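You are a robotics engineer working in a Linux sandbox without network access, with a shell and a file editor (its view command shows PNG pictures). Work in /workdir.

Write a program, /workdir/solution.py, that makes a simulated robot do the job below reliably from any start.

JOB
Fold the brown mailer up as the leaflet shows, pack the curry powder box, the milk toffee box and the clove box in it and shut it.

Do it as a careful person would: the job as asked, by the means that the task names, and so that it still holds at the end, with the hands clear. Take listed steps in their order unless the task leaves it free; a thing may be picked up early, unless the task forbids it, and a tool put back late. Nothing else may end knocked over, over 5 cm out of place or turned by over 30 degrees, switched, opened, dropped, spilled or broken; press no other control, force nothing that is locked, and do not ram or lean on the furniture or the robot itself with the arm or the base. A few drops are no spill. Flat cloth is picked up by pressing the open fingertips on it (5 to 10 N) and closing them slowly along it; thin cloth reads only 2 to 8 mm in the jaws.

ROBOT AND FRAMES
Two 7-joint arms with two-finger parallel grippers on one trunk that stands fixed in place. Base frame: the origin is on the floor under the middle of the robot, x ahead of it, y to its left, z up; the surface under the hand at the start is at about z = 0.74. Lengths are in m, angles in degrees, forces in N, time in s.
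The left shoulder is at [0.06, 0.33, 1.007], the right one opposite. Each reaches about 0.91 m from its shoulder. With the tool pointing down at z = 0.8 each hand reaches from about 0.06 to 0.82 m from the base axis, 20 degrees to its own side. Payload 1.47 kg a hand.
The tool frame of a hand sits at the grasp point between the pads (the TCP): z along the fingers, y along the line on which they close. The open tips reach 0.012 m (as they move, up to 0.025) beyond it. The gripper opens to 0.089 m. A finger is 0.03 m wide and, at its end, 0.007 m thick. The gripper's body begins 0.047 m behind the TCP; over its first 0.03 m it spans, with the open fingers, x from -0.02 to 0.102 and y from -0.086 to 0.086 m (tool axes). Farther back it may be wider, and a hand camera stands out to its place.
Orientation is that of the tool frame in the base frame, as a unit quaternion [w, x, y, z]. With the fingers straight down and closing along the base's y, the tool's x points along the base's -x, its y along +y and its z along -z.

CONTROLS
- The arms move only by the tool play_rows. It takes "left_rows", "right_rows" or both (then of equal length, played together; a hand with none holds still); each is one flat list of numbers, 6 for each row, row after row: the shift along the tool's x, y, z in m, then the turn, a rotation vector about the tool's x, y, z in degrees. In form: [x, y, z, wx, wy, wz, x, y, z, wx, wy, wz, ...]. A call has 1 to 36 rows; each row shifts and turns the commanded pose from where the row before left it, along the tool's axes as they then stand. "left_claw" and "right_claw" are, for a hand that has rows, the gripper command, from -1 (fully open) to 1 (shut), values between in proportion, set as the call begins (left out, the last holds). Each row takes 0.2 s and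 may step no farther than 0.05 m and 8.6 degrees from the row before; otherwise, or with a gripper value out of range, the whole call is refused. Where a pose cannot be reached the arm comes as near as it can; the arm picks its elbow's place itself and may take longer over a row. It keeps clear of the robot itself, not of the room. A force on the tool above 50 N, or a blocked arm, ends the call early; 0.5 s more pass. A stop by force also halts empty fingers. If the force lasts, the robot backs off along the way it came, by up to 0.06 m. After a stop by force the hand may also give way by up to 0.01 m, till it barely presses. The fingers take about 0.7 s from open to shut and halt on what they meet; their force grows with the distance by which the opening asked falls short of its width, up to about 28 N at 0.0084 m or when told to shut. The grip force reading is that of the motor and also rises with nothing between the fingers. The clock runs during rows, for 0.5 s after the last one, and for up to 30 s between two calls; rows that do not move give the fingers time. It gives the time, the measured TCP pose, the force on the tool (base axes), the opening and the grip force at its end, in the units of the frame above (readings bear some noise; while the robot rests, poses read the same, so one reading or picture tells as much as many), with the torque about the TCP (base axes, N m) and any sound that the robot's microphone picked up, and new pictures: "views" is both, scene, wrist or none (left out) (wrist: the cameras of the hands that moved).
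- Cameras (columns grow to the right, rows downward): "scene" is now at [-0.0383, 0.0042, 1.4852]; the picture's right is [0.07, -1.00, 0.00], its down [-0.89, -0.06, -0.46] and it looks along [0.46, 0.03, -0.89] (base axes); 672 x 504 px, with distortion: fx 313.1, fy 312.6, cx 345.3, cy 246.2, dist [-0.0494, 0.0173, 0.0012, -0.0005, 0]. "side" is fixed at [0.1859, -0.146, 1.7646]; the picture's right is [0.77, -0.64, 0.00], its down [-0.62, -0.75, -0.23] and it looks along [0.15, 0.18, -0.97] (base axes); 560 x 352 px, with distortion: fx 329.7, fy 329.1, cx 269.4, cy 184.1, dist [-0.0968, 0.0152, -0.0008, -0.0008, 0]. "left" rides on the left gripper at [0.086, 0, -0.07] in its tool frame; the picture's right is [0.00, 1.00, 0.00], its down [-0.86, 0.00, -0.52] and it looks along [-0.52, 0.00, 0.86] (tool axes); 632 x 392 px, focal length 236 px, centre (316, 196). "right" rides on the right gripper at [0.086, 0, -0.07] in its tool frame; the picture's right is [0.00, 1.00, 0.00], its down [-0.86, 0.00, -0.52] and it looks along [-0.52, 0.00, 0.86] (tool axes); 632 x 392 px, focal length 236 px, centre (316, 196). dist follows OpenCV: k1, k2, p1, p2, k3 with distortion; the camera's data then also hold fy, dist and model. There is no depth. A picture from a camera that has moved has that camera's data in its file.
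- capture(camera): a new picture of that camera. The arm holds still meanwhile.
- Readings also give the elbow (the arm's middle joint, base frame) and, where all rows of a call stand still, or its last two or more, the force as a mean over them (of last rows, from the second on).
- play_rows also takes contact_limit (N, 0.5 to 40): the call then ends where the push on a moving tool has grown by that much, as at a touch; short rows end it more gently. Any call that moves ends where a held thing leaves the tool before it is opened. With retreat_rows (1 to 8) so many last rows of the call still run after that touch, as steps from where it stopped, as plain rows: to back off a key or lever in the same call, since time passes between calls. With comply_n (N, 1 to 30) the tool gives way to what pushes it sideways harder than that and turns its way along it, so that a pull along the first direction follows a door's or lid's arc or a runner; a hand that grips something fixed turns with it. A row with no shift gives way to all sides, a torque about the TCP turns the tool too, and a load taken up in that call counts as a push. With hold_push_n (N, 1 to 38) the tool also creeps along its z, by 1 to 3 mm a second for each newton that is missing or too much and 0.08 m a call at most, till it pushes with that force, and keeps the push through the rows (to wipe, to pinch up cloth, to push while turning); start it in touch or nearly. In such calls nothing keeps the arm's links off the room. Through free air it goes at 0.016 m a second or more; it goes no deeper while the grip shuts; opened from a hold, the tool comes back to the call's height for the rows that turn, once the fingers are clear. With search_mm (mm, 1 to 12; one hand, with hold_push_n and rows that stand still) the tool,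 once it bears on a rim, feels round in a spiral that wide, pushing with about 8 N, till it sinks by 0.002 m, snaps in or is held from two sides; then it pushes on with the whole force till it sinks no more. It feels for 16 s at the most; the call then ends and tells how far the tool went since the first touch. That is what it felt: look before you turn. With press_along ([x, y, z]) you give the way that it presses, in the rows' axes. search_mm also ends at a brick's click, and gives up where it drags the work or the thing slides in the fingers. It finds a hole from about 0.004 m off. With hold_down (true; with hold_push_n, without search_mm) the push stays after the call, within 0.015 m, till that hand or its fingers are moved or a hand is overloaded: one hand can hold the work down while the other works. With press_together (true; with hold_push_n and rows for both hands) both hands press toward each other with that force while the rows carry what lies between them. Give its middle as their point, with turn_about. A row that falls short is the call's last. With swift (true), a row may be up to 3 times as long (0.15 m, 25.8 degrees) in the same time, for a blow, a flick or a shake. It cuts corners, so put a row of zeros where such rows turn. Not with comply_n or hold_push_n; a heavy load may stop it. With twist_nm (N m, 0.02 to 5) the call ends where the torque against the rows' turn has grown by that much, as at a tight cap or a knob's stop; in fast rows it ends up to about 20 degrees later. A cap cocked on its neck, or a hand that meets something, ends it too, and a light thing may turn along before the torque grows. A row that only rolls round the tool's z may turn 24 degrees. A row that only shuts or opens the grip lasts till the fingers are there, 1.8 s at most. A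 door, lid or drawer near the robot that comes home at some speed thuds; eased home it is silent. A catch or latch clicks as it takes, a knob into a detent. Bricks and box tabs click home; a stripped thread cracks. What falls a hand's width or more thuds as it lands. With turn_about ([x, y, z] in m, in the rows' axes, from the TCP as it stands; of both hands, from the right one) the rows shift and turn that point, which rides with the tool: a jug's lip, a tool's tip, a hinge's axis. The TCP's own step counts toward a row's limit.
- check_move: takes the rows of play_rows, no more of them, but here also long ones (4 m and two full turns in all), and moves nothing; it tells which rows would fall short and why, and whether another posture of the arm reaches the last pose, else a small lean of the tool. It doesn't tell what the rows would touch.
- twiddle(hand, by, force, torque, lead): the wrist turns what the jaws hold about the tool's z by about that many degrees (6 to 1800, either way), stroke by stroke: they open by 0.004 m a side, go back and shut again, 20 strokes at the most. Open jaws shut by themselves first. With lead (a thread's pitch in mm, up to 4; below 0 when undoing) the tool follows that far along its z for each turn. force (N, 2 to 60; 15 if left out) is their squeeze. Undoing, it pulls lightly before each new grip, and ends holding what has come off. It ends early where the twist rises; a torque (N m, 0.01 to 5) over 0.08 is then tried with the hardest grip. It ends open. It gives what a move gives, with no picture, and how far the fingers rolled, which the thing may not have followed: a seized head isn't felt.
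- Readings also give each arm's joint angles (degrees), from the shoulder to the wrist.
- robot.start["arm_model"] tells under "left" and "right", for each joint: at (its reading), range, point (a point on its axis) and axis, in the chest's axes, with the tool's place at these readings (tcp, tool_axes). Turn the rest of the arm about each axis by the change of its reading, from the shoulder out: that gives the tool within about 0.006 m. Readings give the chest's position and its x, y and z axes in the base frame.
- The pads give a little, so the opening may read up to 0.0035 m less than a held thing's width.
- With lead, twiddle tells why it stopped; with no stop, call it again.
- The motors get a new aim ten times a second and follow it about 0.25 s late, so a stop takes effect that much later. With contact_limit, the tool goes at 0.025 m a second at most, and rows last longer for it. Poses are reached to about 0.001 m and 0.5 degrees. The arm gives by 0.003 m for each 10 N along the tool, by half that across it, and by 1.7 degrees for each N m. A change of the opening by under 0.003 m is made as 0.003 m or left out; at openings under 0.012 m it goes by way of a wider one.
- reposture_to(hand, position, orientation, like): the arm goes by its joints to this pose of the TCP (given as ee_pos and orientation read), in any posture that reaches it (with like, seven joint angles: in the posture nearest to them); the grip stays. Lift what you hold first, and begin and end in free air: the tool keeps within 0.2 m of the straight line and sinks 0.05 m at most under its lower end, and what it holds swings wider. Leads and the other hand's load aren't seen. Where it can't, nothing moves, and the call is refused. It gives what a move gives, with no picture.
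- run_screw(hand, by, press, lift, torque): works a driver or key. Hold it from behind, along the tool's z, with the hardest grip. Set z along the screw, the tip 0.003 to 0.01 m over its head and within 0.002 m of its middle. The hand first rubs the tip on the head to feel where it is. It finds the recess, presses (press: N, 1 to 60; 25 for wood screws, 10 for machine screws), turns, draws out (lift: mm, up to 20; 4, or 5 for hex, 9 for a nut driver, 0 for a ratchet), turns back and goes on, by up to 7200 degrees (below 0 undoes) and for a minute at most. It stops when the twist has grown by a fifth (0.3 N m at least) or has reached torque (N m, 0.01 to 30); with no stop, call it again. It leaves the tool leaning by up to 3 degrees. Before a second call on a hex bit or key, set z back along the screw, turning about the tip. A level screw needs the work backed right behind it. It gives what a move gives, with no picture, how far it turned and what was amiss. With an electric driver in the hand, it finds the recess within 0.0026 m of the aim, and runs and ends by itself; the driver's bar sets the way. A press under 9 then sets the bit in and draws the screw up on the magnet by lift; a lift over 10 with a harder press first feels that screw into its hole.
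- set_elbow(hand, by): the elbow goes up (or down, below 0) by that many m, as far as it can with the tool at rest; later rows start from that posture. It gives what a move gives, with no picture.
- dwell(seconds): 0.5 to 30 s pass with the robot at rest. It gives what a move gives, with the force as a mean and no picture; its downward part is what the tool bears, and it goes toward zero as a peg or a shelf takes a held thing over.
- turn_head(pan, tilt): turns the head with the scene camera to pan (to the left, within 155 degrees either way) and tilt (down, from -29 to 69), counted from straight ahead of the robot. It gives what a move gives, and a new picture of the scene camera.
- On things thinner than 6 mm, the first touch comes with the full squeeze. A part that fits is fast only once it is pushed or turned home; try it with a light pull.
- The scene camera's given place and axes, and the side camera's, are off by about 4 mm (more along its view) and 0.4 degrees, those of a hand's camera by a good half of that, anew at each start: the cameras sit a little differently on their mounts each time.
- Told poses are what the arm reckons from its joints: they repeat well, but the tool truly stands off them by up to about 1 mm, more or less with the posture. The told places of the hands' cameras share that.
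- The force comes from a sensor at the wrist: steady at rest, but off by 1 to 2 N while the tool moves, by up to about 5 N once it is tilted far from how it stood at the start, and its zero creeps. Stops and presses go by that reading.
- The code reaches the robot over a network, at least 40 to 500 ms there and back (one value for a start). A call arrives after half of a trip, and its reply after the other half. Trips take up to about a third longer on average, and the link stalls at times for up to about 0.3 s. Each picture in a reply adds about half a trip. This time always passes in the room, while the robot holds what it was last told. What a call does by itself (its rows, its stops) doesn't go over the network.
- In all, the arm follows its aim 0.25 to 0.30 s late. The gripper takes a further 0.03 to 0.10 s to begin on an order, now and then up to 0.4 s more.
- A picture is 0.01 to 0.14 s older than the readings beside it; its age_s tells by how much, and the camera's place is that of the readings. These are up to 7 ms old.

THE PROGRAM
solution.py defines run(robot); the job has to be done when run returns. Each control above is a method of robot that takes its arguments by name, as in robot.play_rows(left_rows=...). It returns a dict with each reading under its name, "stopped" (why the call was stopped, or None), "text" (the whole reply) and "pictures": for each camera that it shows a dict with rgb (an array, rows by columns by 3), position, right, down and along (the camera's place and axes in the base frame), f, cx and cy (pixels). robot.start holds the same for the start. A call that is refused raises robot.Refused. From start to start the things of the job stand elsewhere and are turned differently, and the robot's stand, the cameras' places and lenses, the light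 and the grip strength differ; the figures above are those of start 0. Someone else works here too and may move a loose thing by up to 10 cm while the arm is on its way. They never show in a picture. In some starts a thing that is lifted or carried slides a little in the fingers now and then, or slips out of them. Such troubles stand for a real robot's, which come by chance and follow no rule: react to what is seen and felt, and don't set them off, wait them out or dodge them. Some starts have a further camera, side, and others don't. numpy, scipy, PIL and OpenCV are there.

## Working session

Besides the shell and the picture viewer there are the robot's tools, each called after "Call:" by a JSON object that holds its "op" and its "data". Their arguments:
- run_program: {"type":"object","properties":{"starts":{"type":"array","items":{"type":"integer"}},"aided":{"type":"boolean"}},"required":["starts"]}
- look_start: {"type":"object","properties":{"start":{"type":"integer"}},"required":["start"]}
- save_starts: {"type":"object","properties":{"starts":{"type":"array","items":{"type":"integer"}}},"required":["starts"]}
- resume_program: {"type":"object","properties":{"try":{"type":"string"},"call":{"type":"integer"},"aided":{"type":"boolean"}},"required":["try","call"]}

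Start 0 reads:
t: 0.0
left_ee_pos: [0.4252, 0.185, 1.0815]
left_orientation: [0.001, -0.001, 1.0, -0.001]
left_contact_force: [0.0, 0.0, 0.0]
left_moment: [0.0, 0.0, 0.0]
left_finger_gap: 0.0888
left_finger_force: 0.2
left_joint angles: [69.1, -22.5, -38.4, 114.9, -13.8, 83.2, -145.4]
left_elbow: [0.0641, 0.411, 1.2931]
right_ee_pos: [0.5502, -0.3297, 0.9666]
right_orientation: [0.003, -0.003, 1.0, 0.0]
right_contact_force: [0.0, 0.0, 0.0]
right_moment: [0.0, 0.0, 0.0]
right_finger_gap: 0.0888
right_finger_force: 0.1
right_joint angles: [103.9, -31.5, -90.6, 110.7, -33.4, 71.9, -155.6]
right_elbow: [0.148, -0.4661, 1.257]
chest position: [0.0, 0.0001, 1.007]
chest axes: [[1.0, 0.0, 0.0], [0.0, 1.0, 0.0], [0.0, 0.0, 1.0]]
head pan, tilt: [3.7, 62.9]
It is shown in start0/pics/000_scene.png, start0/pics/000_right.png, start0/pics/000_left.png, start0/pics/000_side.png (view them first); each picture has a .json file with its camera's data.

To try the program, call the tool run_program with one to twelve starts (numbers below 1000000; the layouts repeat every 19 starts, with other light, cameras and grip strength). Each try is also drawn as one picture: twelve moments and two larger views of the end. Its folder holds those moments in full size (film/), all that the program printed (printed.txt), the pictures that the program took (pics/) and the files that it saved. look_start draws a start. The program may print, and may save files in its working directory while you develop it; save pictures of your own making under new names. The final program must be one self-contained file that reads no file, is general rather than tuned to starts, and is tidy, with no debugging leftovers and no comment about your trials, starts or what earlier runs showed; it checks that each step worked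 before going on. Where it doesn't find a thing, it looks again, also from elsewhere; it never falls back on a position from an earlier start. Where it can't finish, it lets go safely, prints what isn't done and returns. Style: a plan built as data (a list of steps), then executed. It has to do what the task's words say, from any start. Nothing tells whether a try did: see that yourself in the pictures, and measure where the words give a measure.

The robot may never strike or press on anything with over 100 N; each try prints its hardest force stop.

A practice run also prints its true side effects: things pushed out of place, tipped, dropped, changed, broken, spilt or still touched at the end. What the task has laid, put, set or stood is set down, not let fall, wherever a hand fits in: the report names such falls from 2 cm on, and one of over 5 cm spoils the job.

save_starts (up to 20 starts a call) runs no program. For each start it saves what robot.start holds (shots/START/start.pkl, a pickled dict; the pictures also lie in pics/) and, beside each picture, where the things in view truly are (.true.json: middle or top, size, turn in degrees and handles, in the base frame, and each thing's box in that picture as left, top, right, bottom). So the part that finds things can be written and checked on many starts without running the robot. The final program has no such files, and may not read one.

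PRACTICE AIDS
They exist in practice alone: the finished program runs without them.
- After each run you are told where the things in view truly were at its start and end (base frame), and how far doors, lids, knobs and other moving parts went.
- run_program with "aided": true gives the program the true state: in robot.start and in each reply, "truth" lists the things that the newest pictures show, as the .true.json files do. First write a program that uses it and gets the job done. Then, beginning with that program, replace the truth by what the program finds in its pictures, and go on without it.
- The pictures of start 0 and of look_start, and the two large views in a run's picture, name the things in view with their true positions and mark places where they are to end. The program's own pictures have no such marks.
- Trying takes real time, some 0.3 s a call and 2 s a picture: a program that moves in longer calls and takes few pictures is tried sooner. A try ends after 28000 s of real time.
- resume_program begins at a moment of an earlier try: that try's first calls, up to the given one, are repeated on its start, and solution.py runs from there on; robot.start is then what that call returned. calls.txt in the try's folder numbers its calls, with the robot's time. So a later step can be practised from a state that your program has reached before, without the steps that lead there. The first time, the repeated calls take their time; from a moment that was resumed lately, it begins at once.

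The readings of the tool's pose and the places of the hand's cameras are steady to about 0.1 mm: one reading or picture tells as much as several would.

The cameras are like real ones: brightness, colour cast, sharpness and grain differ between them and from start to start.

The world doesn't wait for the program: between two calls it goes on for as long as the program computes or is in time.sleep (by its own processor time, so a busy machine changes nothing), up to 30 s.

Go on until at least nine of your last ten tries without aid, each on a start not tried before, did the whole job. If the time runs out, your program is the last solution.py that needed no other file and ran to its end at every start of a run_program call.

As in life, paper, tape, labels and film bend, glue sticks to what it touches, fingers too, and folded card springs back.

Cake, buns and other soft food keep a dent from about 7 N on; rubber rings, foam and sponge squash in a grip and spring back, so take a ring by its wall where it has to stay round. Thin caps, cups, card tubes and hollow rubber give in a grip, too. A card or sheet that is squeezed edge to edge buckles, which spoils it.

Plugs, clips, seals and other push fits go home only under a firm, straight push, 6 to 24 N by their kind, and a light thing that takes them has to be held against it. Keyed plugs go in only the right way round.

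```bash
cd /workdir; ls -laR . | head -50; for f in start0/pics/*.json; do echo $f; cat $f; echo; done; nproc; free -g; python3 -c "import cv2, scipy, numpy; print(cv2.__version__, scipy.__version__, numpy.__version__)"
```

```text
.:
total 16
drwxr-xr-x  4 agent agent 4096 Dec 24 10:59 .
drwxr-xr-x 22 root  root  4096 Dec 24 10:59 ..
drwxr-xr-x  2 agent agent 4096 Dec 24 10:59 pics
drwxr-xr-x  3 agent agent 4096 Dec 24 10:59 start0

./pics:
total 8
drwxr-xr-x 2 agent agent 4096 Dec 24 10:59 .
drwxr-xr-x 4 agent agent 4096 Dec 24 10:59 ..

./start0:
total 12
drwxr-xr-x 3 agent agent 4096 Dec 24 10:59 .
drwxr-xr-x 4 agent agent 4096 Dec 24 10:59 ..
drwxr-xr-x 2 agent agent 4096 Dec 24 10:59 pics

./start0/pics:
total 1476
drwxr-xr-x 2 agent agent   4096 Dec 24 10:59 .
drwxr-xr-x 3 agent agent   4096 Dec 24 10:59 ..
-rw-r--r-- 1 agent agent    194 Jan  1  1970 000_left.json
-rw-r--r-- 1 agent agent 347358 Jan  1  1970 000_left.png
-rw-r--r-- 1 agent agent    197 Jan  1  1970 000_right.json
-rw-r--r-- 1 agent agent 366083 Jan  1  1970 000_right.png
-rw-r--r-- 1 agent agent    277 Jan  1  1970 000_scene.json
-rw-r--r-- 1 agent agent 478134 Jan  1  1970 000_scene.png
-rw-r--r-- 1 agent agent    276 Jan  1  1970 000_side.json
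-rw-r--r-- 1 agent agent 289698 Jan  1  1970 000_side.png
start0/pics/000_left.json
{"position": [0.3391, 0.1849, 1.151], "right": [-0.0031, 1.0, -0.003], "down": [0.8546, 0.0043, 0.5194], "along": [0.5194, -0.001, -0.8546], "f": 236.5, "cx": 316.0, "cy": 196.0, "age_s": 0.032}
start0/pics/000_right.json
{"position": [0.4641, -0.3307, 1.0376], "right": [-0.0054, 1.0, -0.0013], "down": [0.8527, 0.0054, 0.5225], "along": [0.5225, 0.0017, -0.8527], "f": 236.5, "cx": 316.0, "cy": 196.0, "age_s": 0.037}
start0/pics/000_scene.json
{"position": [-0.0383, 0.0042, 1.4852], "right": [0.0653, -0.9979, 0.0], "down": [-0.888, -0.0581, -0.4561], "along": [0.4552, 0.0298, -0.8899], "f": 313.1, "cx": 345.3, "cy": 246.2, "fy": 312.6, "dist": [-0.0494, 0.0173, 0.0012, -0.0005, 0], "model": "radial", "age_s": 0.041}
start0/pics/000_side.json
{"position": [0.1859, -0.146, 1.7646], "right": [0.7693, -0.6389, 0.0], "down": [-0.6219, -0.7489, -0.2291], "along": [0.1464, 0.1763, -0.9734], "f": 329.7, "cx": 269.4, "cy": 184.1, "fy": 329.1, "dist": [-0.0968, 0.0152, -0.0008, -0.0008, 0], "model": "radial", "age_s": 0.1}
2
               total        used        free      shared  buff/cache   available
Mem:               3           0           3           0           0           3
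Swap:              0           0           0
4.12.0 1.16.1 2.3.5
```

View /workdir/start0/pics/000_scene.png

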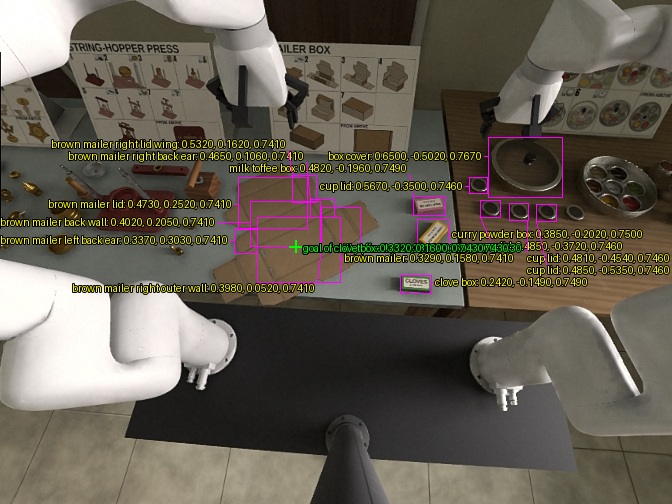

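View /workdir/start0/pics/000_right.png

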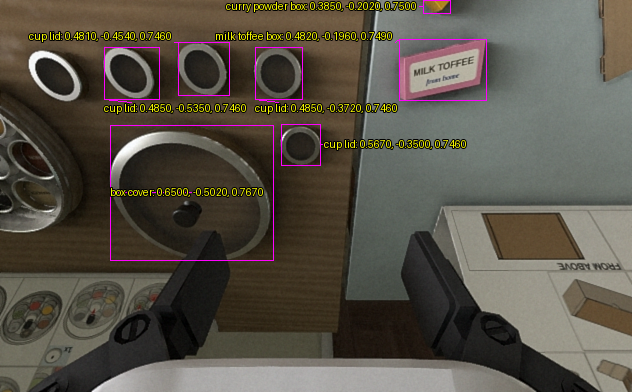

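View /workdir/start0/pics/000_left.png

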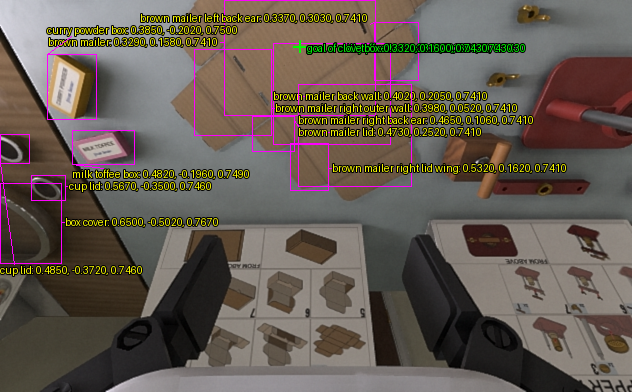

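View /workdir/start0/pics/000_side.png

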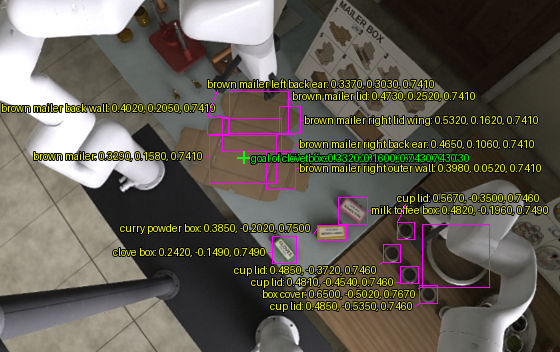

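Call:
{"op": "save_starts", "data": {"starts": [0,1,2,3,4,5,6,7,8,9,10,11,12,13,14,15,16,17,18]}}

```text
shots/0: start.pkl, pics/000_scene.true.json, pics/000_right.true.json, pics/000_left.true.json, pics/000_side.true.json
shots/1: start.pkl, pics/000_scene.true.json, pics/000_right.true.json, pics/000_left.true.json, pics/000_side.true.json
shots/2: start.pkl, pics/000_scene.true.json, pics/000_right.true.json, pics/000_left.true.json, pics/000_side.true.json
shots/3: start.pkl, pics/000_scene.true.json, pics/000_right.true.json, pics/000_left.true.json, pics/000_side.true.json
shots/4: start.pkl, pics/000_scene.true.json, pics/000_right.true.json, pics/000_left.true.json, pics/000_side.true.json
shots/5: start.pkl, pics/000_scene.true.json, pics/000_right.true.json, pics/000_left.true.json, pics/000_side.true.json
shots/6: start.pkl, pics/000_scene.true.json, pics/000_right.true.json, pics/000_left.true.json, pics/000_side.true.json
shots/7: start.pkl, pics/000_scene.true.json, pics/000_right.true.json, pics/000_left.true.json, pics/000_side.true.json
shots/8: start.pkl, pics/000_scene.true.json, pics/000_right.true.json, pics/000_left.true.json, pics/000_side.true.json
shots/9: start.pkl, pics/000_scene.true.json, pics/000_right.true.json, pics/000_left.true.json, pics/000_side.true.json
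shots/10: start.pkl, pics/000_scene.true.json, pics/000_right.true.json, pics/000_left.true.json, pics/000_side.true.json
shots/11: start.pkl, pics/000_scene.true.json, pics/000_right.true.json, pics/000_left.true.json, pics/000_side.true.json
shots/12: start.pkl, pics/000_scene.true.json, pics/000_right.true.json, pics/000_left.true.json, pics/000_side.true.json
shots/13: start.pkl, pics/000_scene.true.json, pics/000_right.true.json, pics/000_left.true.json, pics/000_side.true.json
shots/14: start.pkl, pics/000_scene.true.json, pics/000_right.true.json, pics/000_left.true.json, pics/000_side.true.json
shots/15: start.pkl, pics/000_scene.true.json, pics/000_right.true.json, pics/000_left.true.json, pics/000_side.true.json
shots/16: start.pkl, pics/000_scene.true.json, pics/000_right.true.json, pics/000_left.true.json, pics/000_side.true.json
shots/17: start.pkl, pics/000_scene.true.json, pics/000_right.true.json, pics/000_left.true.json, pics/000_side.true.json
shots/18: start.pkl, pics/000_scene.true.json, pics/000_right.true.json, pics/000_left.true.json, pics/000_side.true.json
```

```bash
cd /workdir; ls -R shots/0; cat shots/0/pics/000_scene.true.json; echo; python3 -c "
import pickle
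d=pickle.load(open('shots/0/start.pkl','rb'))
for k,v in d.items():
    if k=='pictures':
        for c,p in v.items(): print(c,{a:(b.shape if hasattr(b,'shape') else b) for a,b in p.items()})
    else: print(k,':',v)
"
```

```text
shots/0:
pics
start.pkl

shots/0/pics:
000_left.json
000_left.png
000_left.true.json
000_right.json
000_right.png
000_right.true.json
000_scene.json
000_scene.png
000_scene.true.json
000_side.json
000_side.png
000_side.true.json
{"time_s": 0.0, "things": [{"name": "brown mailer", "centre": [0.329, 0.158, 0.741], "size": [0.191, 0.113, 0.003], "yaw": -57.0, "tilt": 0, "foot_top_z": [0.74, 0.743], "box": [257, 217, 340, 282]}, {"name": "curry powder box", "centre": [0.385, -0.202, 0.75], "size": [0.085, 0.04, 0.02], "yaw": 142.0, "tilt": 0, "foot_top_z": [0.74, 0.76], "box": [417, 219, 448, 251]}, {"name": "brown mailer inside", "top": [0.332, 0.16, 0.743], "size": [0.147, 0.086], "yaw": -57.0}, {"name": "milk toffee box", "centre": [0.482, -0.196, 0.749], "size": [0.08, 0.042, 0.018], "yaw": 102.0, "tilt": 0, "foot_top_z": [0.74, 0.758], "box": [413, 196, 445, 215]}, {"name": "clove box", "centre": [0.242, -0.149, 0.749], "size": [0.072, 0.036, 0.018], "yaw": -91.0, "tilt": 0, "foot_top_z": [0.74, 0.758], "box": [400, 275, 431, 293]}, {"name": "cup lid", "centre": [0.567, -0.35, 0.746], "size": [0.05, 0.05, 0.012], "yaw": 90.0, "tilt": 0, "foot_top_z": [0.74, 0.751], "box": [469, 177, 487, 193]}, {"name": "cup lid", "centre": [0.485, -0.372, 0.746], "size": [0.05, 0.05, 0.012], "yaw": 90.0, "tilt": 0, "foot_top_z": [0.74, 0.751], "box": [480, 200, 500, 217]}, {"name": "cup lid", "centre": [0.481, -0.454, 0.746], "size": [0.05, 0.05, 0.012], "yaw": 90.0, "tilt": 0, "foot_top_z": [0.74, 0.751], "box": [509, 203, 528, 220]}, {"name": "box cover",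 "centre": [0.65, -0.502, 0.767], "size": [0.217, 0.217, 0.055], "yaw": 90.0, "tilt": 0, "foot_top_z": [0.74, 0.795], "box": [488, 137, 562, 197]}, {"name": "cup lid", "centre": [0.485, -0.535, 0.746], "size": [0.05, 0.05, 0.012], "yaw": 90.0, "tilt": 0, "foot_top_z": [0.74, 0.751], "box": [536, 204, 556, 221]}, {"name": "brown mailer back wall", "centre": [0.402, 0.205, 0.741], "moves": "turns", "axis": [0.54, -0.84, 0.0], "pivot": [0.376, 0.189, 0.741], "now": -0.0, "shut_open": [90.0, 0.0], "box": [250, 201, 320, 246]}, {"name": "brown mailer lid", "centre": [0.473, 0.252, 0.741], "moves": "turns", "axis": [0.54, -0.84, 0.0], "pivot": [0.427, 0.222, 0.741], "now": -0.0, "shut_open": [90.0, 0.0], "box": [238, 177, 307, 228]}, {"name": "brown mailer right back ear", "centre": [0.465, 0.106, 0.741], "handles": [[0.472, 0.088, 0.741]], "moves": "turns", "axis": [-0.84, -0.54, 0.0], "pivot": [0.453, 0.128, 0.741], "now": 0.0, "shut_open": [90.0, 0.0], "box": [310, 199, 334, 217]}, {"name": "brown mailer right lid wing", "centre": [0.532, 0.162, 0.741], "handles": [[0.554, 0.151, 0.741]], "moves": "turns", "axis": [-0.84, -0.54, 0.0], "pivot": [0.518, 0.18, 0.741], "now": 0.0, "shut_open": [90.0, 0.0], "box": [292, 175, 316, 202]}, {"name": "brown mailer right outer wall", "centre": [0.398, 0.052, 0.741], "moves": "turns", "axis": [-0.84, -0.54, 0.0], "pivot": [0.381, 0.077, 0.741], "now": -0.0, "shut_open": [90.0, 0.0], "box": [321, 207, 360, 248]}, {"name": "brown mailer left back ear", "centre": [0.337, 0.303, 0.741], "handles": [[0.323, 0.317, 0.741]], "moves": "turns", "axis": [0.84, 0.54, 0.0], "pivot": [0.352, 0.283, 0.741], "now": 0.0, "shut_open": [90.0, 0.0], "box": [234, 229, 257, 253]}]}
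stopped : None
text : t: 0.0
left_ee_pos: [0.4252, 0.185, 1.0815]
left_orientation: [0.001, -0.001, 1.0, -0.001]
left_contact_force: [0.0, 0.0, 0.0]
left_moment: [0.0, 0.0, 0.0]
left_finger_gap: 0.0888
left_finger_force: 0.2
left_joint angles: [69.1, -22.5, -38.4, 114.9, -13.8, 83.2, -145.4]
left_elbow: [0.0641, 0.411, 1.2931]
right_ee_pos: [0.5502, -0.3297, 0.9666]
right_orientation: [0.003, -0.003, 1.0, 0.0]
right_contact_force: [0.0, 0.0, 0.0]
right_moment: [0.0, 0.0, 0.0]
right_finger_gap: 0.0888
right_finger_force: 0.1
right_joint angles: [103.9, -31.5, -90.6, 110.7, -33.4, 71.9, -155.6]
right_elbow: [0.148, -0.4661, 1.257]
chest position: [0.0, 0.0001, 1.007]
chest axes: [[1.0, 0.0, 0.0], [0.0, 1.0, 0.0], [0.0, 0.0, 1.0]]
head pan, tilt: [3.7, 62.9]
t : 0.0
left_ee_pos : [0.4252, 0.185, 1.0815]
left_orientation : [0.001, -0.001, 1.0, -0.001]
left_contact_force : [0.0, 0.0, 0.0]
left_moment : [0.0, 0.0, 0.0]
left_finger_gap : 0.0888
left_finger_force : 0.2
left_joint angles : [69.1, -22.5, -38.4, 114.9, -13.8, 83.2, -145.4]
left_elbow : [0.0641, 0.411, 1.2931]
right_ee_pos : [0.5502, -0.3297, 0.9666]
right_orientation : [0.003, -0.003, 1.0, 0.0]
right_contact_force : [0.0, 0.0, 0.0]
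right_moment : [0.0, 0.0, 0.0]
right_finger_gap : 0.0888
right_finger_force : 0.1
right_joint angles : [103.9, -31.5, -90.6, 110.7, -33.4, 71.9, -155.6]
right_elbow : [0.148, -0.4661, 1.257]
chest position : [0.0, 0.0001, 1.007]
chest axes : [[1.0, 0.0, 0.0], [0.0, 1.0, 0.0], [0.0, 0.0, 1.0]]
head pan, tilt : [3.7, 62.9]
scene {'position': (3,), 'right': (3,), 'down': (3,), 'along': (3,), 'f': 313.1, 'cx': 345.3, 'cy': 246.2, 'fy': 312.6, 'dist': (5,), 'model': 'radial', 'age_s': 0.041, 'rgb': (504, 672, 3)}
right {'position': (3,), 'right': (3,), 'down': (3,), 'along': (3,), 'f': 236.5, 'cx': 316.0, 'cy': 196.0, 'age_s': 0.037, 'rgb': (392, 632, 3)}
left {'position': (3,), 'right': (3,), 'down': (3,), 'along': (3,), 'f': 236.5, 'cx': 316.0, 'cy': 196.0, 'age_s': 0.032, 'rgb': (392, 632, 3)}
side {'position': (3,), 'right': (3,), 'down': (3,), 'along': (3,), 'f': 329.7, 'cx': 269.4, 'cy': 184.1, 'fy': 329.1, 'dist': (5,), 'model': 'radial', 'age_s': 0.1, 'rgb': (352, 560, 3)}
arm_model : {'left': {'at': [69.05, -22.46, -38.41, 114.86, -13.79, 83.17, -145.43], 'range': [[-175.0, 175.0], [-116.0, 118.0], [-175.0, 175.0], [-3.0, 181.0], [-175.0, 175.0], [-95.0, 178.0], [-175.0, 175.0]], 'point': [[0.06, 0.33, 0.0], [0.06, 0.33, 0.0], [0.02, 0.4346, 0.2708], [0.064, 0.4107, 0.2865], [0.3622, 0.2285, 0.3212], [0.3622, 0.2285, 0.3212], [0.425, 0.1853, 0.2243]], 'axis': [[0.0, 0.0, -1.0], [0.9339, 0.3575, 0.0], [0.1366, -0.3568, -0.9241], [0.5265, 0.8164, -0.2374], [-0.8188, 0.5621, 0.1169], [0.5659, 0.8245, -0.0006], [-0.0013, 0.0016, 1.0]], 'slides': [False, False, False, False, False, False, False], 'tcp': [0.4252, 0.1851, 0.0745], 'tool_axes': [[-1.0, -0.0018, -0.0012], [-0.0018, 1.0, -0.0016], [0.0013, -0.0016, -1.0]]}, 'right': {'at': [103.9, -31.51, -90.61, 110.71, -33.41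, 71.9, -155.65], 'range': [[-175.0, 175.0], [-116.0, 118.0], [-175.0, 175.0], [-3.0, 181.0], [-175.0, 175.0], [-95.0, 178.0], [-175.0, 175.0]], 'point': [[0.06, -0.33, 0.0], [0.06, -0.33, 0.0], [0.0968, -0.4786, 0.2498], [0.1479, -0.4665, 0.2495], [0.4801, -0.3614, 0.2061], [0.4801, -0.3614, 0.2061], [0.5496, -0.3297, 0.1094]], 'axis': [[0.0, 0.0, 1.0], [-0.9707, -0.2402, 0.0], [0.1256, -0.5073, 0.8526], [-0.1944, 0.8301, 0.5226], [0.8656, 0.3958, -0.3067], [-0.4164, 0.9092, -0.0018], [0.0045, 0.0001, -1.0]], 'slides': [False, False, False, False, False, False, False], 'tcp': [0.5503, -0.3297, -0.0404], 'tool_axes': [[-1.0, -0.0044, -0.0045], [-0.0044, 1.0, 0.0001], [0.0045, 0.0001, -1.0]]}}
```

```bash
cd /workdir; python3 -c "
import json,glob
for s in range(19):
    seen={}
    for f in glob.glob(f'shots/{s}/pics/*.true.json'):
        d=json.load(open(f))
        for t in (d if isinstance(d,list) else d.get('things',d)):
            seen[t['name']]=t
    print('---',s)
    for n in sorted(seen):
        if 'mailer' in n or n.endswith(' box'):
            print('  ',{k:v for k,v in seen[n].items() if k not in('box','box_px')})
" | head -120
```

```text
--- 0
   {'name': 'brown mailer', 'centre': [0.329, 0.158, 0.741], 'size': [0.191, 0.113, 0.003], 'yaw': -57.0, 'tilt': 0, 'foot_top_z': [0.74, 0.743]}
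   {'name': 'brown mailer back wall', 'centre': [0.402, 0.205, 0.741], 'moves': 'turns', 'axis': [0.54, -0.84, 0.0], 'pivot': [0.376, 0.189, 0.741], 'now': -0.0, 'shut_open': [90.0, 0.0]}
   {'name': 'brown mailer inside', 'top': [0.332, 0.16, 0.743], 'size': [0.147, 0.086], 'yaw': -57.0}
   {'name': 'brown mailer left back ear', 'centre': [0.337, 0.303, 0.741], 'handles': [[0.323, 0.317, 0.741]], 'moves': 'turns', 'axis': [0.84, 0.54, 0.0], 'pivot': [0.352, 0.283, 0.741], 'now': 0.0, 'shut_open': [90.0, 0.0]}
   {'name': 'brown mailer lid', 'centre': [0.473, 0.252, 0.741], 'moves': 'turns', 'axis': [0.54, -0.84, 0.0], 'pivot': [0.427, 0.222, 0.741], 'now': -0.0, 'shut_open': [90.0, 0.0]}
   {'name': 'brown mailer right back ear', 'centre': [0.465, 0.106, 0.741], 'handles': [[0.472, 0.088, 0.741]], 'moves': 'turns', 'axis': [-0.84, -0.54, 0.0], 'pivot': [0.453, 0.128, 0.741], 'now': 0.0, 'shut_open': [90.0, 0.0]}
   {'name': 'brown mailer right lid wing', 'centre': [0.532, 0.162, 0.741], 'handles': [[0.554, 0.151, 0.741]], 'moves': 'turns', 'axis': [-0.84, -0.54, 0.0], 'pivot': [0.518, 0.18, 0.741], 'now': 0.0, 'shut_open': [90.0, 0.0]}
   {'name': 'brown mailer right outer wall', 'centre': [0.398, 0.052, 0.741], 'moves': 'turns', 'axis': [-0.84, -0.54, 0.0], 'pivot': [0.381, 0.077, 0.741], 'now': -0.0, 'shut_open': [90.0, 0.0]}
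   {'name': 'clove box', 'centre': [0.242, -0.149, 0.749], 'size': [0.072, 0.036, 0.018], 'yaw': -91.0, 'tilt': 0, 'foot_top_z': [0.74, 0.758]}
   {'name': 'curry powder box', 'centre': [0.385, -0.202, 0.75], 'size': [0.085, 0.04, 0.02], 'yaw': 142.0, 'tilt': 0, 'foot_top_z': [0.74, 0.76]}
   {'name': 'milk toffee box', 'centre': [0.482, -0.196, 0.749], 'size': [0.08, 0.042, 0.018], 'yaw': 102.0, 'tilt': 0, 'foot_top_z': [0.74, 0.758]}
--- 1
   {'name': 'brown mailer', 'centre': [0.395, 0.163, 0.741], 'size': [0.191, 0.113, 0.003], 'yaw': -125.0, 'tilt': 0, 'foot_top_z': [0.74, 0.743]}
   {'name': 'brown mailer back wall', 'centre': [0.467, 0.113, 0.741], 'moves': 'turns', 'axis': [-0.57, -0.82, 0.0], 'pivot': [0.442, 0.131, 0.741], 'now': -0.0, 'shut_open': [90.0, 0.0]}
   {'name': 'brown mailer front wall', 'centre': [0.324, 0.212, 0.741], 'moves': 'turns', 'axis': [0.57, 0.82, 0.0], 'pivot': [0.348, 0.195, 0.741], 'now': 0.0, 'shut_open': [90.0, 0.0]}
   {'name': 'brown mailer inside', 'top': [0.398, 0.161, 0.743], 'size': [0.147, 0.086], 'yaw': -125.0}
   {'name': 'brown mailer left back ear', 'centre': [0.532, 0.211, 0.741], 'handles': [[0.54, 0.229, 0.741]], 'moves': 'turns', 'axis': [0.82, -0.57, 0.0], 'pivot': [0.52, 0.189, 0.741], 'now': 0.0, 'shut_open': [90.0, 0.0]}
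   {'name': 'brown mailer left front ear', 'centre': [0.391, 0.308, 0.741], 'handles': [[0.405, 0.322, 0.741]], 'moves': 'turns', 'axis': [0.82, -0.57, 0.0], 'pivot': [0.375, 0.289, 0.741], 'now': -0.0, 'shut_open': [90.0, 0.0]}
   {'name': 'brown mailer left outer wall', 'centre': [0.467, 0.267, 0.741], 'moves': 'turns', 'axis': [0.82, -0.57, 0.0], 'pivot': [0.449, 0.242, 0.741], 'now': -0.0, 'shut_open': [90.0, 0.0]}
   {'name': 'brown mailer left wall top', 'centre': [0.486, 0.295, 0.741], 'moves': 'turns', 'axis': [0.82, -0.57, 0.0], 'pivot': [0.484, 0.292, 0.741], 'now': 0.0, 'shut_open': [90.0, 0.0]}
   {'name': 'brown mailer right lid wing', 'centre': [0.477, -0.023, 0.741], 'handles': [[0.474, -0.048, 0.741]], 'moves': 'turns', 'axis': [-0.82, 0.57, 0.0], 'pivot': [0.488, -0.004, 0.741], 'now': 0.0, 'shut_open': [90.0, 0.0]}
   {'name': 'brown mailer tuck flap', 'centre': [0.604, 0.019, 0.741], 'handles': [[0.62, 0.008, 0.741]], 'moves': 'turns', 'axis': [-0.57, -0.82, 0.0], 'pivot': [0.582, 0.034, 0.741], 'now': -0.0, 'shut_open': [90.0, 0.0]}
   {'name': 'clove box', 'centre': [0.366, -0.2, 0.749], 'size': [0.072, 0.036, 0.018], 'yaw': 35.0, 'tilt': 0, 'foot_top_z': [0.74, 0.758]}
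   {'name': 'curry powder box', 'centre': [0.577, -0.196, 0.75], 'size': [0.085, 0.04, 0.02], 'yaw': -175.0, 'tilt': 0, 'foot_top_z': [0.74, 0.76]}
   {'name': 'milk toffee box', 'centre': [0.464, -0.135, 0.749], 'size': [0.08, 0.042, 0.018], 'yaw': 69.0, 'tilt': 0, 'foot_top_z': [0.74, 0.758]}
--- 2
   {'name': 'brown mailer', 'centre': [0.31, 0.188, 0.741], 'size': [0.191, 0.113, 0.003], 'yaw': -72.0, 'tilt': 0, 'foot_top_z': [0.74, 0.743]}
   {'name': 'brown mailer back wall', 'centre': [0.392, 0.216, 0.741], 'moves': 'turns', 'axis': [0.32, -0.95, 0.0], 'pivot': [0.363, 0.206, 0.741], 'now': -0.0, 'shut_open': [90.0, 0.0]}
   {'name': 'brown mailer inside', 'top': [0.314, 0.189, 0.743], 'size': [0.147, 0.086], 'yaw': -72.0}
   {'name': 'brown mailer left lid wing', 'centre': [0.44, 0.344, 0.741], 'handles': [[0.444, 0.368, 0.741]], 'moves': 'turns', 'axis': [0.95, 0.32, 0.0], 'pivot': [0.445, 0.322, 0.741], 'now': 0.0, 'shut_open': [90.0, 0.0]}
   {'name': 'brown mailer lid', 'centre': [0.473, 0.243, 0.741], 'moves': 'turns', 'axis': [0.32, -0.95, 0.0], 'pivot': [0.421, 0.225, 0.741], 'now': -0.0, 'shut_open': [90.0, 0.0]}
   {'name': 'brown mailer right lid wing', 'centre': [0.508, 0.141, 0.741], 'handles': [[0.526, 0.125, 0.741]], 'moves': 'turns', 'axis': [-0.95, -0.32, 0.0], 'pivot': [0.499, 0.162, 0.741], 'now': 0.0, 'shut_open': [90.0, 0.0]}
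   {'name': 'brown mailer tuck flap', 'centre': [0.551, 0.268, 0.741], 'handles': [[0.569, 0.275, 0.741]], 'moves': 'turns', 'axis': [0.32, -0.95, 0.0], 'pivot': [0.525, 0.26, 0.741], 'now': -0.0, 'shut_open': [90.0, 0.0]}
   {'name': 'clove box', 'centre': [0.472, -0.105, 0.749], 'size': [0.072, 0.036, 0.018], 'yaw': 95.0, 'tilt': 0, 'foot_top_z': [0.74, 0.758]}
   {'name': 'curry powder box', 'centre': [0.281, -0.125, 0.75], 'size': [0.085, 0.04, 0.02], 'yaw': -23.0, 'tilt': 0, 'foot_top_z': [0.74, 0.76]}
   {'name': 'milk toffee box', 'centre': [0.381, -0.119, 0.749], 'size': [0.08, 0.042, 0.018], 'yaw': -111.0, 'tilt': 0, 'foot_top_z': [0.74, 0.758]}
--- 3
   {'name': 'brown mailer', 'centre': [0.341, 0.214, 0.741], 'size': [0.191, 0.113, 0.003], 'yaw': -70.0, 'tilt': 0, 'foot_top_z': [0.74, 0.743]}
   {'name': 'brown mailer back wall', 'centre': [0.423, 0.243, 0.741], 'moves': 'turns', 'axis': [0.34, -0.94, 0.0], 'pivot': [0.394, 0.233, 0.741], 'now': -0.0, 'shut_open': [90.0, 0.0]}
   {'name': 'brown mailer front wall', 'centre': [0.26, 0.185, 0.741], 'moves': 'turns', 'axis': [-0.34, 0.94, 0.0], 'pivot': [0.288, 0.195, 0.741], 'now': 0.0, 'shut_open': [90.0, 0.0]}
   {'name': 'brown mailer inside', 'top': [0.345, 0.215, 0.743], 'size': [0.147, 0.086], 'yaw': -70.0}
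   {'name': 'brown mailer left back ear', 'centre': [0.382, 0.353, 0.741], 'handles': [[0.372, 0.37, 0.741]], 'moves': 'turns', 'axis': [0.94, 0.34, 0.0], 'pivot': [0.393, 0.331, 0.741], 'now': 0.0, 'shut_open': [90.0, 0.0]}
   {'name': 'brown mailer lid', 'centre': [0.504, 0.272, 0.741], 'moves': 'turns', 'axis': [0.34, -0.94, 0.0], 'pivot': [0.452, 0.254, 0.741], 'now': -0.0, 'shut_open': [90.0, 0.0]}
   {'name': 'brown mailer right back ear', 'centre': [0.462, 0.132, 0.741], 'handles': [[0.465, 0.113, 0.741]], 'moves': 'turns', 'axis': [-0.94, -0.34, 0.0], 'pivot': [0.455, 0.157, 0.741], 'now': 0.0, 'shut_open': [90.0, 0.0]}
   {'name': 'brown mailer right inner wall', 'centre': [0.407, 0.032, 0.741], 'handles': [[0.414, 0.011, 0.741]], 'moves': 'turns', 'axis': [-0.94, -0.34, 0.0], 'pivot': [0.397, 0.06, 0.741], 'now': 0.0, 'shut_open': [90.0, 0.0]}
   {'name': 'brown mailer right lid wing', 'centre': [0.54, 0.172, 0.741], 'handles': [[0.558, 0.156, 0.741]], 'moves': 'turns', 'axis': [-0.94, -0.34, 0.0], 'pivot': [0.531, 0.192, 0.741], 'now': 0.0, 'shut_open': [90.0, 0.0]}
   {'name': 'brown mailer right outer wall', 'centre': [0.384, 0.095, 0.741], 'moves': 'turns', 'axis': [-0.94, -0.34, 0.0], 'pivot': [0.374, 0.124, 0.741], 'now': -0.0, 'shut_open': [90.0, 0.0]}
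   {'name': 'brown mailer right wall top', 'centre': [0.396, 0.063, 0.741], 'moves': 'turns', 'axis': [-0.94, -0.34, 0.0], 'pivot': [0.394, 0.066, 0.741], 'now': 0.0, 'shut_open': [90.0, 0.0]}
   {'name': 'clove box', 'centre': [0.355, -0.175, 0.749], 'size': [0.072, 0.036, 0.018], 'yaw': 33.0, 'tilt': 0, 'foot_top_z': [0.74, 0.758]}
   {'name': 'curry powder box', 'centre': [0.281, -0.033, 0.75], 'size': [0.085, 0.04, 0.02], 'yaw': -108.0, 'tilt': 0, 'foot_top_z': [0.74, 0.76]}
   {'name': 'milk toffee box', 'centre': [0.473, -0.087, 0.749], 'size': [0.08, 0.042, 0.018], 'yaw': 85.0, 'tilt': 0, 'foot_top_z': [0.74, 0.758]}
--- 4
   {'name': 'brown mailer', 'centre': [0.438, 0.212, 0.741], 'size': [0.191, 0.113, 0.003], 'yaw': -113.0, 'tilt': 0, 'foot_top_z': [0.74, 0.743]}
   {'name': 'brown mailer back wall', 'centre': [0.518, 0.178, 0.741], 'moves': 'turns', 'axis': [-0.39, -0.92, 0.0], 'pivot': [0.49, 0.19, 0.741], 'now': -0.0, 'shut_open': [90.0, 0.0]}
   {'name': 'brown mailer front wall', 'centre': [0.358, 0.245, 0.741], 'moves': 'turns', 'axis': [0.39, 0.92, 0.0], 'pivot': [0.386, 0.234, 0.741], 'now': 0.0, 'shut_open': [90.0, 0.0]}
   {'name': 'brown mailer inside', 'top': [0.442, 0.21, 0.743], 'size': [0.147, 0.086], 'yaw': -113.0}
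   {'name': 'brown mailer left back ear', 'centre': [0.562, 0.287, 0.741], 'handles': [[0.566, 0.307, 0.741]], 'moves': 'turns', 'axis': [0.92, -0.39, 0.0], 'pivot': [0.554, 0.263, 0.741], 'now': 0.0, 'shut_open': [90.0, 0.0]}
   {'name': 'brown mailer left front ear', 'centre': [0.404, 0.353, 0.741], 'handles': [[0.415, 0.37, 0.741]], 'moves': 'turns', 'axis': [0.92, -0.39, 0.0], 'pivot': [0.392, 0.331, 0.741], 'now': -0.0, 'shut_open': [90.0, 0.0]}
   {'name': 'brown mailer left outer wall', 'centre': [0.487, 0.329, 0.741], 'moves': 'turns', 'axis': [0.92, -0.39, 0.0], 'pivot': [0.475, 0.3, 0.741], 'now': -0.0, 'shut_open': [90.0, 0.0]}
   {'name': 'brown mailer left wall top', 'centre': [0.5, 0.36, 0.741], 'moves': 'turns', 'axis': [0.92, -0.39, 0.0], 'pivot': [0.498, 0.356, 0.741], 'now': 0.0, 'shut_open': [90.0, 0.0]}
   {'name': 'brown mailer right back ear', 'centre': [0.472, 0.07, 0.741], 'handles': [[0.461, 0.054, 0.741]], 'moves': 'turns', 'axis': [-0.92, 0.39, 0.0], 'pivot': [0.483, 0.093, 0.741], 'now': 0.0, 'shut_open': [90.0, 0.0]}
   {'name': 'brown mailer right front ear', 'centre': [0.314, 0.136, 0.741], 'handles': [[0.31, 0.117, 0.741]], 'moves': 'turns', 'axis': [-0.92, 0.39, 0.0], 'pivot': [0.321, 0.16, 0.741], 'now': -0.0, 'shut_open': [90.0, 0.0]}
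   {'name': 'brown mailer right inner wall', 'centre': [0.363, 0.033, 0.741], 'handles': [[0.355, 0.013, 0.741]], 'moves': 'turns', 'axis': [-0.92, 0.39, 0.0], 'pivot': [0.375, 0.061, 0.741], 'now': 0.0, 'shut_open': [90.0, 0.0]}
   {'name': 'brown mailer right outer wall', 'centre': [0.389, 0.095, 0.741], 'moves': 'turns', 'axis': [-0.92, 0.39, 0.0], 'pivot': [0.401, 0.123, 0.741], 'now': -0.0, 'shut_open': [90.0, 0.0]}
   {'name': 'brown mailer right wall top', 'centre': [0.376, 0.064, 0.741], 'moves': 'turns', 'axis': [-0.92, 0.39, 0.0], 'pivot': [0.378, 0.067, 0.741], 'now': 0.0, 'shut_open': [90.0, 0.0]}
   {'name': 'clove box', 'centre': [0.556, -0.093, 0.749], 'size': [0.072, 0.036, 0.018], 'yaw': 137.0, 'tilt': 0, 'foot_top_z': [0.74, 0.758]}
   {'name': 'curry powder box', 'centre': [0.377, -0.115, 0.75], 'size': [0.085, 0.04, 0.02], 'yaw': -113.0, 'tilt': 0, 'foot_top_z': [0.74, 0.76]}
   {'name': 'milk toffee box', 'centre': [0.469, -0.125, 0.749], 'size': [0.08, 0.042, 0.018], 'yaw': -71.0, 'tilt': 0, 'foot_top_z': [0.74, 0.758]}
--- 5
   {'name': 'brown mailer', 'centre': [0.365, 0.168, 0.741], 'size': [0.191, 0.113, 0.003], 'yaw': -102.0, 'tilt': 0, 'foot_top_z': [0.74, 0.743]}
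   {'name': 'brown mailer back wall', 'centre': [0.451, 0.15, 0.741], 'moves': 'turns', 'axis': [-0.21, -0.98, 0.0], 'pivot': [0.421, 0.156, 0.741], 'now': -0.0, 'shut_open': [90.0, 0.0]}
   {'name': 'brown mailer inside', 'top': [0.369, 0.167, 0.743], 'size': [0.147, 0.086], 'yaw': -102.0}
   {'name': 'brown mailer left back ear', 'centre': [0.473, 0.265, 0.741], 'handles': [[0.474, 0.285, 0.741]], 'moves': 'turns', 'axis': [0.98, -0.21, 0.0], 'pivot': [0.47, 0.24, 0.741], 'now': 0.0, 'shut_open': [90.0, 0.0]}
   {'name': 'brown mailer left outer wall', 'centre': [0.391, 0.292, 0.741], 'moves': 'turns', 'axis': [0.98, -0.21, 0.0], 'pivot': [0.385, 0.262, 0.741], 'now': -0.0, 'shut_open': [90.0, 0.0]}
   {'name': 'brown mailer left wall top', 'centre': [0.399, 0.325, 0.741], 'moves': 'turns', 'axis': [0.98, -0.21, 0.0], 'pivot': [0.398, 0.321, 0.741], 'now': 0.0, 'shut_open': [90.0, 0.0]}
   {'name': 'brown mailer right back ear', 'centre': [0.425, 0.035, 0.741], 'handles': [[0.417, 0.017, 0.741]], 'moves': 'turns', 'axis': [-0.98, 0.21, 0.0], 'pivot': [0.432, 0.059, 0.741], 'now': 0.0, 'shut_open': [90.0, 0.0]}
   {'name': 'brown mailer right inner wall', 'centre': [0.325, -0.021, 0.741], 'handles': [[0.321, -0.043, 0.741]], 'moves': 'turns', 'axis': [-0.98, 0.21, 0.0], 'pivot': [0.331, 0.008, 0.741], 'now': 0.0, 'shut_open': [90.0, 0.0]}
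   {'name': 'brown mailer right lid wing', 'centre': [0.512, 0.028, 0.741], 'handles': [[0.519, 0.004, 0.741]], 'moves': 'turns', 'axis': [-0.98, 0.21, 0.0], 'pivot': [0.515, 0.05, 0.741], 'now': 0.0, 'shut_open': [90.0, 0.0]}
   {'name': 'brown mailer right wall top', 'centre': [0.332, 0.011, 0.741], 'moves': 'turns', 'axis': [-0.98, 0.21, 0.0], 'pivot': [0.333, 0.015, 0.741], 'now': 0.0, 'shut_open': [90.0, 0.0]}
   {'name': 'clove box', 'centre': [0.452, -0.088, 0.749], 'size': [0.072, 0.036, 0.018], 'yaw': -144.0, 'tilt': 0, 'foot_top_z': [0.74, 0.758]}
   {'name': 'curry powder box', 'centre': [0.295, -0.126, 0.75], 'size': [0.085, 0.04, 0.02], 'yaw': 116.0, 'tilt': 0, 'foot_top_z': [0.74, 0.76]}
   {'name': 'milk toffee box', 'centre': [0.62, -0.108, 0.749], 'size': [0.08, 0.042, 0.018], 'yaw': -75.0, 'tilt': 0, 'foot_top_z': [0.74, 0.758]}
--- 6
   {'name': 'brown mailer', 'centre': [0.373, 0.201, 0.741], 'size': [0.191, 0.113, 0.003], 'yaw': -100.0, 'tilt': 0, 'foot_top_z': [0.74, 0.743]}
   {'name': 'brown mailer back wall', 'centre': [0.459, 0.186, 0.741], 'moves': 'turns', 'axis': [-0.17, -0.99, 0.0], 'pivot': [0.428, 0.191, 0.741], 'now': -0.0, 'shut_open': [90.0, 0.0]}
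   {'name': 'brown mailer front wall', 'centre': [0.287, 0.216, 0.741], 'moves': 'turns', 'axis': [0.17, 0.99, 0.0], 'pivot': [0.317, 0.211, 0.741], 'now': 0.0, 'shut_open': [90.0, 0.0]}
   {'name': 'brown mailer inside', 'top': [0.377, 0.2, 0.743], 'size': [0.147, 0.086], 'yaw': -100.0}
   {'name': 'brown mailer left back ear', 'centre': [0.477, 0.302, 0.741], 'handles': [[0.477, 0.322, 0.741]], 'moves': 'turns', 'axis': [0.99, -0.17, 0.0], 'pivot': [0.475, 0.277, 0.741], 'now': 0.0, 'shut_open': [90.0, 0.0]}
   {'name': 'brown mailer left front ear', 'centre': [0.309, 0.331, 0.741], 'handles': [[0.316, 0.35, 0.741]], 'moves': 'turns', 'axis': [0.99, -0.17, 0.0], 'pivot': [0.302, 0.307, 0.741], 'now': -0.0, 'shut_open': [90.0, 0.0]}
   {'name': 'brown mailer left inner wall', 'centre': [0.406, 0.392, 0.741], 'handles': [[0.41, 0.414, 0.741]], 'moves': 'turns', 'axis': [0.99, -0.17, 0.0], 'pivot': [0.401, 0.362, 0.741], 'now': 0.0, 'shut_open': [90.0, 0.0]}
   {'name': 'brown mailer left lid wing', 'centre': [0.562, 0.277, 0.741], 'handles': [[0.577, 0.296, 0.741]], 'moves': 'turns', 'axis': [0.99, -0.17, 0.0], 'pivot': [0.556, 0.255, 0.741], 'now': 0.0, 'shut_open': [90.0, 0.0]}
   {'name': 'brown mailer left outer wall', 'centre': [0.394, 0.326, 0.741], 'moves': 'turns', 'axis': [0.99, -0.17, 0.0], 'pivot': [0.389, 0.295, 0.741], 'now': -0.0, 'shut_open': [90.0, 0.0]}
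   {'name': 'brown mailer left wall top', 'centre': [0.4, 0.359, 0.741], 'moves': 'turns', 'axis': [0.99, -0.17, 0.0], 'pivot': [0.4, 0.355, 0.741], 'now': 0.0, 'shut_open': [90.0, 0.0]}
   {'name': 'brown mailer lid', 'centre': [0.543, 0.171, 0.741], 'moves': 'turns', 'axis': [-0.17, -0.99, 0.0], 'pivot': [0.489, 0.181, 0.741], 'now': -0.0, 'shut_open': [90.0, 0.0]}
   {'name': 'clove box', 'centre': [0.469, -0.117, 0.749], 'size': [0.072, 0.036, 0.018], 'yaw': -96.0, 'tilt': 0, 'foot_top_z': [0.74, 0.758]}
   {'name': 'curry powder box', 'centre': [0.313, -0.089, 0.75], 'size': [0.085, 0.04, 0.02], 'yaw': 121.0, 'tilt': 0, 'foot_top_z': [0.74, 0.76]}
   {'name': 'milk toffee box', 'centre': [0.53, -0.024, 0.749], 'size': [0.08, 0.042, 0.018], 'yaw': -25.0, 'tilt': 0, 'foot_top_z': [0.74, 0.758]}
--- 7
   {'name': 'brown mailer', 'centre': [0.323, 0.092, 0.741], 'size': [0.191, 0.113, 0.003], 'yaw': -88.0, 'tilt': 0, 'foot_top_z': [0.74, 0.743]}
   {'name': 'brown mailer back wall', 'centre': [0.41, 0.095, 0.741], 'moves': 'turns', 'axis': [0.04, -1.0, 0.0], 'pivot': [0.379, 0.094, 0.741], 'now': -0.0, 'shut_open': [90.0, 0.0]}
   {'name': 'brown mailer front wall', 'centre': [0.236, 0.088, 0.741], 'moves': 'turns', 'axis': [-0.04, 1.0, 0.0], 'pivot': [0.266, 0.089, 0.741], 'now': -0.0, 'shut_open': [90.0, 0.0]}
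   {'name': 'brown mailer inside', 'top': [0.327, 0.092, 0.743], 'size': [0.147, 0.086], 'yaw': -88.0}
   {'name': 'brown mailer left back ear', 'centre': [0.404, 0.212, 0.741], 'handles': [[0.4, 0.231, 0.741]], 'moves': 'turns', 'axis': [1.0, 0.04, 0.0], 'pivot': [0.407, 0.187, 0.741], 'now': 0.0, 'shut_open': [90.0, 0.0]}
   {'name': 'brown mailer left lid wing', 'centre': [0.492, 0.205, 0.741], 'handles': [[0.503, 0.227, 0.741]], 'moves': 'turns', 'axis': [1.0, 0.04, 0.0], 'pivot': [0.49, 0.182, 0.741], 'now': 0.0, 'shut_open': [90.0, 0.0]}
   {'name': 'brown mailer left outer wall', 'centre': [0.318, 0.218, 0.741], 'moves': 'turns', 'axis': [1.0, 0.04, 0.0], 'pivot': [0.319, 0.187, 0.741], 'now': -0.0, 'shut_open': [90.0, 0.0]}
   {'name': 'brown mailer left wall top', 'centre': [0.317, 0.252, 0.741], 'moves': 'turns', 'axis': [1.0, 0.04, 0.0], 'pivot': [0.317, 0.248, 0.741], 'now': 0.0, 'shut_open': [90.0, 0.0]}
   {'name': 'brown mailer lid', 'centre': [0.495, 0.098, 0.741], 'moves': 'turns', 'axis': [0.04, -1.0, 0.0], 'pivot': [0.44, 0.096, 0.741], 'now': -0.0, 'shut_open': [90.0, 0.0]}
   {'name': 'brown mailer right back ear', 'centre': [0.413, -0.023, 0.741], 'handles': [[0.41, -0.042, 0.741]], 'moves': 'turns', 'axis': [-1.0, -0.04, 0.0], 'pivot': [0.414, 0.003, 0.741], 'now': 0.0, 'shut_open': [90.0, 0.0]}
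   {'name': 'brown mailer right lid wing', 'centre': [0.5, -0.009, 0.741], 'handles': [[0.512, -0.03, 0.741]], 'moves': 'turns', 'axis': [-1.0, -0.04, 0.0], 'pivot': [0.497, 0.013, 0.741], 'now': 0.0, 'shut_open': [90.0, 0.0]}
   {'name': 'brown mailer right outer wall', 'centre': [0.328, -0.035, 0.741], 'moves': 'turns', 'axis': [-1.0, -0.04, 0.0], 'pivot': [0.326, -0.004, 0.741], 'now': -0.0, 'shut_open': [90.0, 0.0]}
   {'name': 'brown mailer tuck flap', 'centre': [0.577, 0.101, 0.741], 'handles': [[0.596, 0.102, 0.741]], 'moves': 'turns', 'axis': [0.04, -1.0, 0.0], 'pivot': [0.55, 0.1, 0.741], 'now': -0.0, 'shut_open': [90.0, 0.0]}
   {'name': 'clove box', 'centre': [0.592, -0.241, 0.749], 'size': [0.072, 0.036, 0.018], 'yaw': 134.0, 'tilt': 0, 'foot_top_z': [0.74, 0.758]}
   {'name': 'curry powder box', 'centre': [0.294, -0.196, 0.75], 'size': [0.085, 0.04, 0.02], 'yaw': -86.0, 'tilt': 0, 'foot_top_z': [0.74, 0.76]}
   {'name': 'milk toffee box', 'centre': [0.381, -0.247, 0.749], 'size': [0.08, 0.042, 0.018], 'yaw': 159.0, 'tilt': 0, 'foot_top_z': [0.74, 0.758]}
--- 8
   {'name': 'brown mailer', 'centre': [0.331, 0.185, 0.741], 'size': [0.191, 0.113, 0.003], 'yaw': -84.0, 'tilt': 0, 'foot_top_z': [0.74, 0.743]}
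   {'name': 'brown mailer back wall', 'centre': [0.418, 0.194, 0.741], 'moves': 'turns', 'axis': [0.1, -1.0, 0.0], 'pivot': [0.388, 0.191, 0.741], 'now': -0.0, 'shut_open': [90.0, 0.0]}
   {'name': 'brown mailer front wall', 'centre': [0.245, 0.177, 0.741], 'moves': 'turns', 'axis': [-0.1, 1.0, 0.0], 'pivot': [0.275, 0.18, 0.741], 'now': -0.0, 'shut_open': [90.0, 0.0]}
   {'name': 'brown mailer inside', 'top': [0.335, 0.186, 0.743], 'size': [0.147, 0.086], 'yaw': -84.0}Traceback (most recent call last):
  File "<string>", line 12, in <module>
    print('  ',{k:v for k,v in seen[n].items() if k not in('box','box_px')})
    ~~~~~^^^^^^^^^^^^^^^^^^^^^^^^^^^^^^^^^^^^^^^^^^^^^^^^^^^^^^^^^^^^^^^^^^^
BrokenPipeError: [Errno 32] Broken pipe
```

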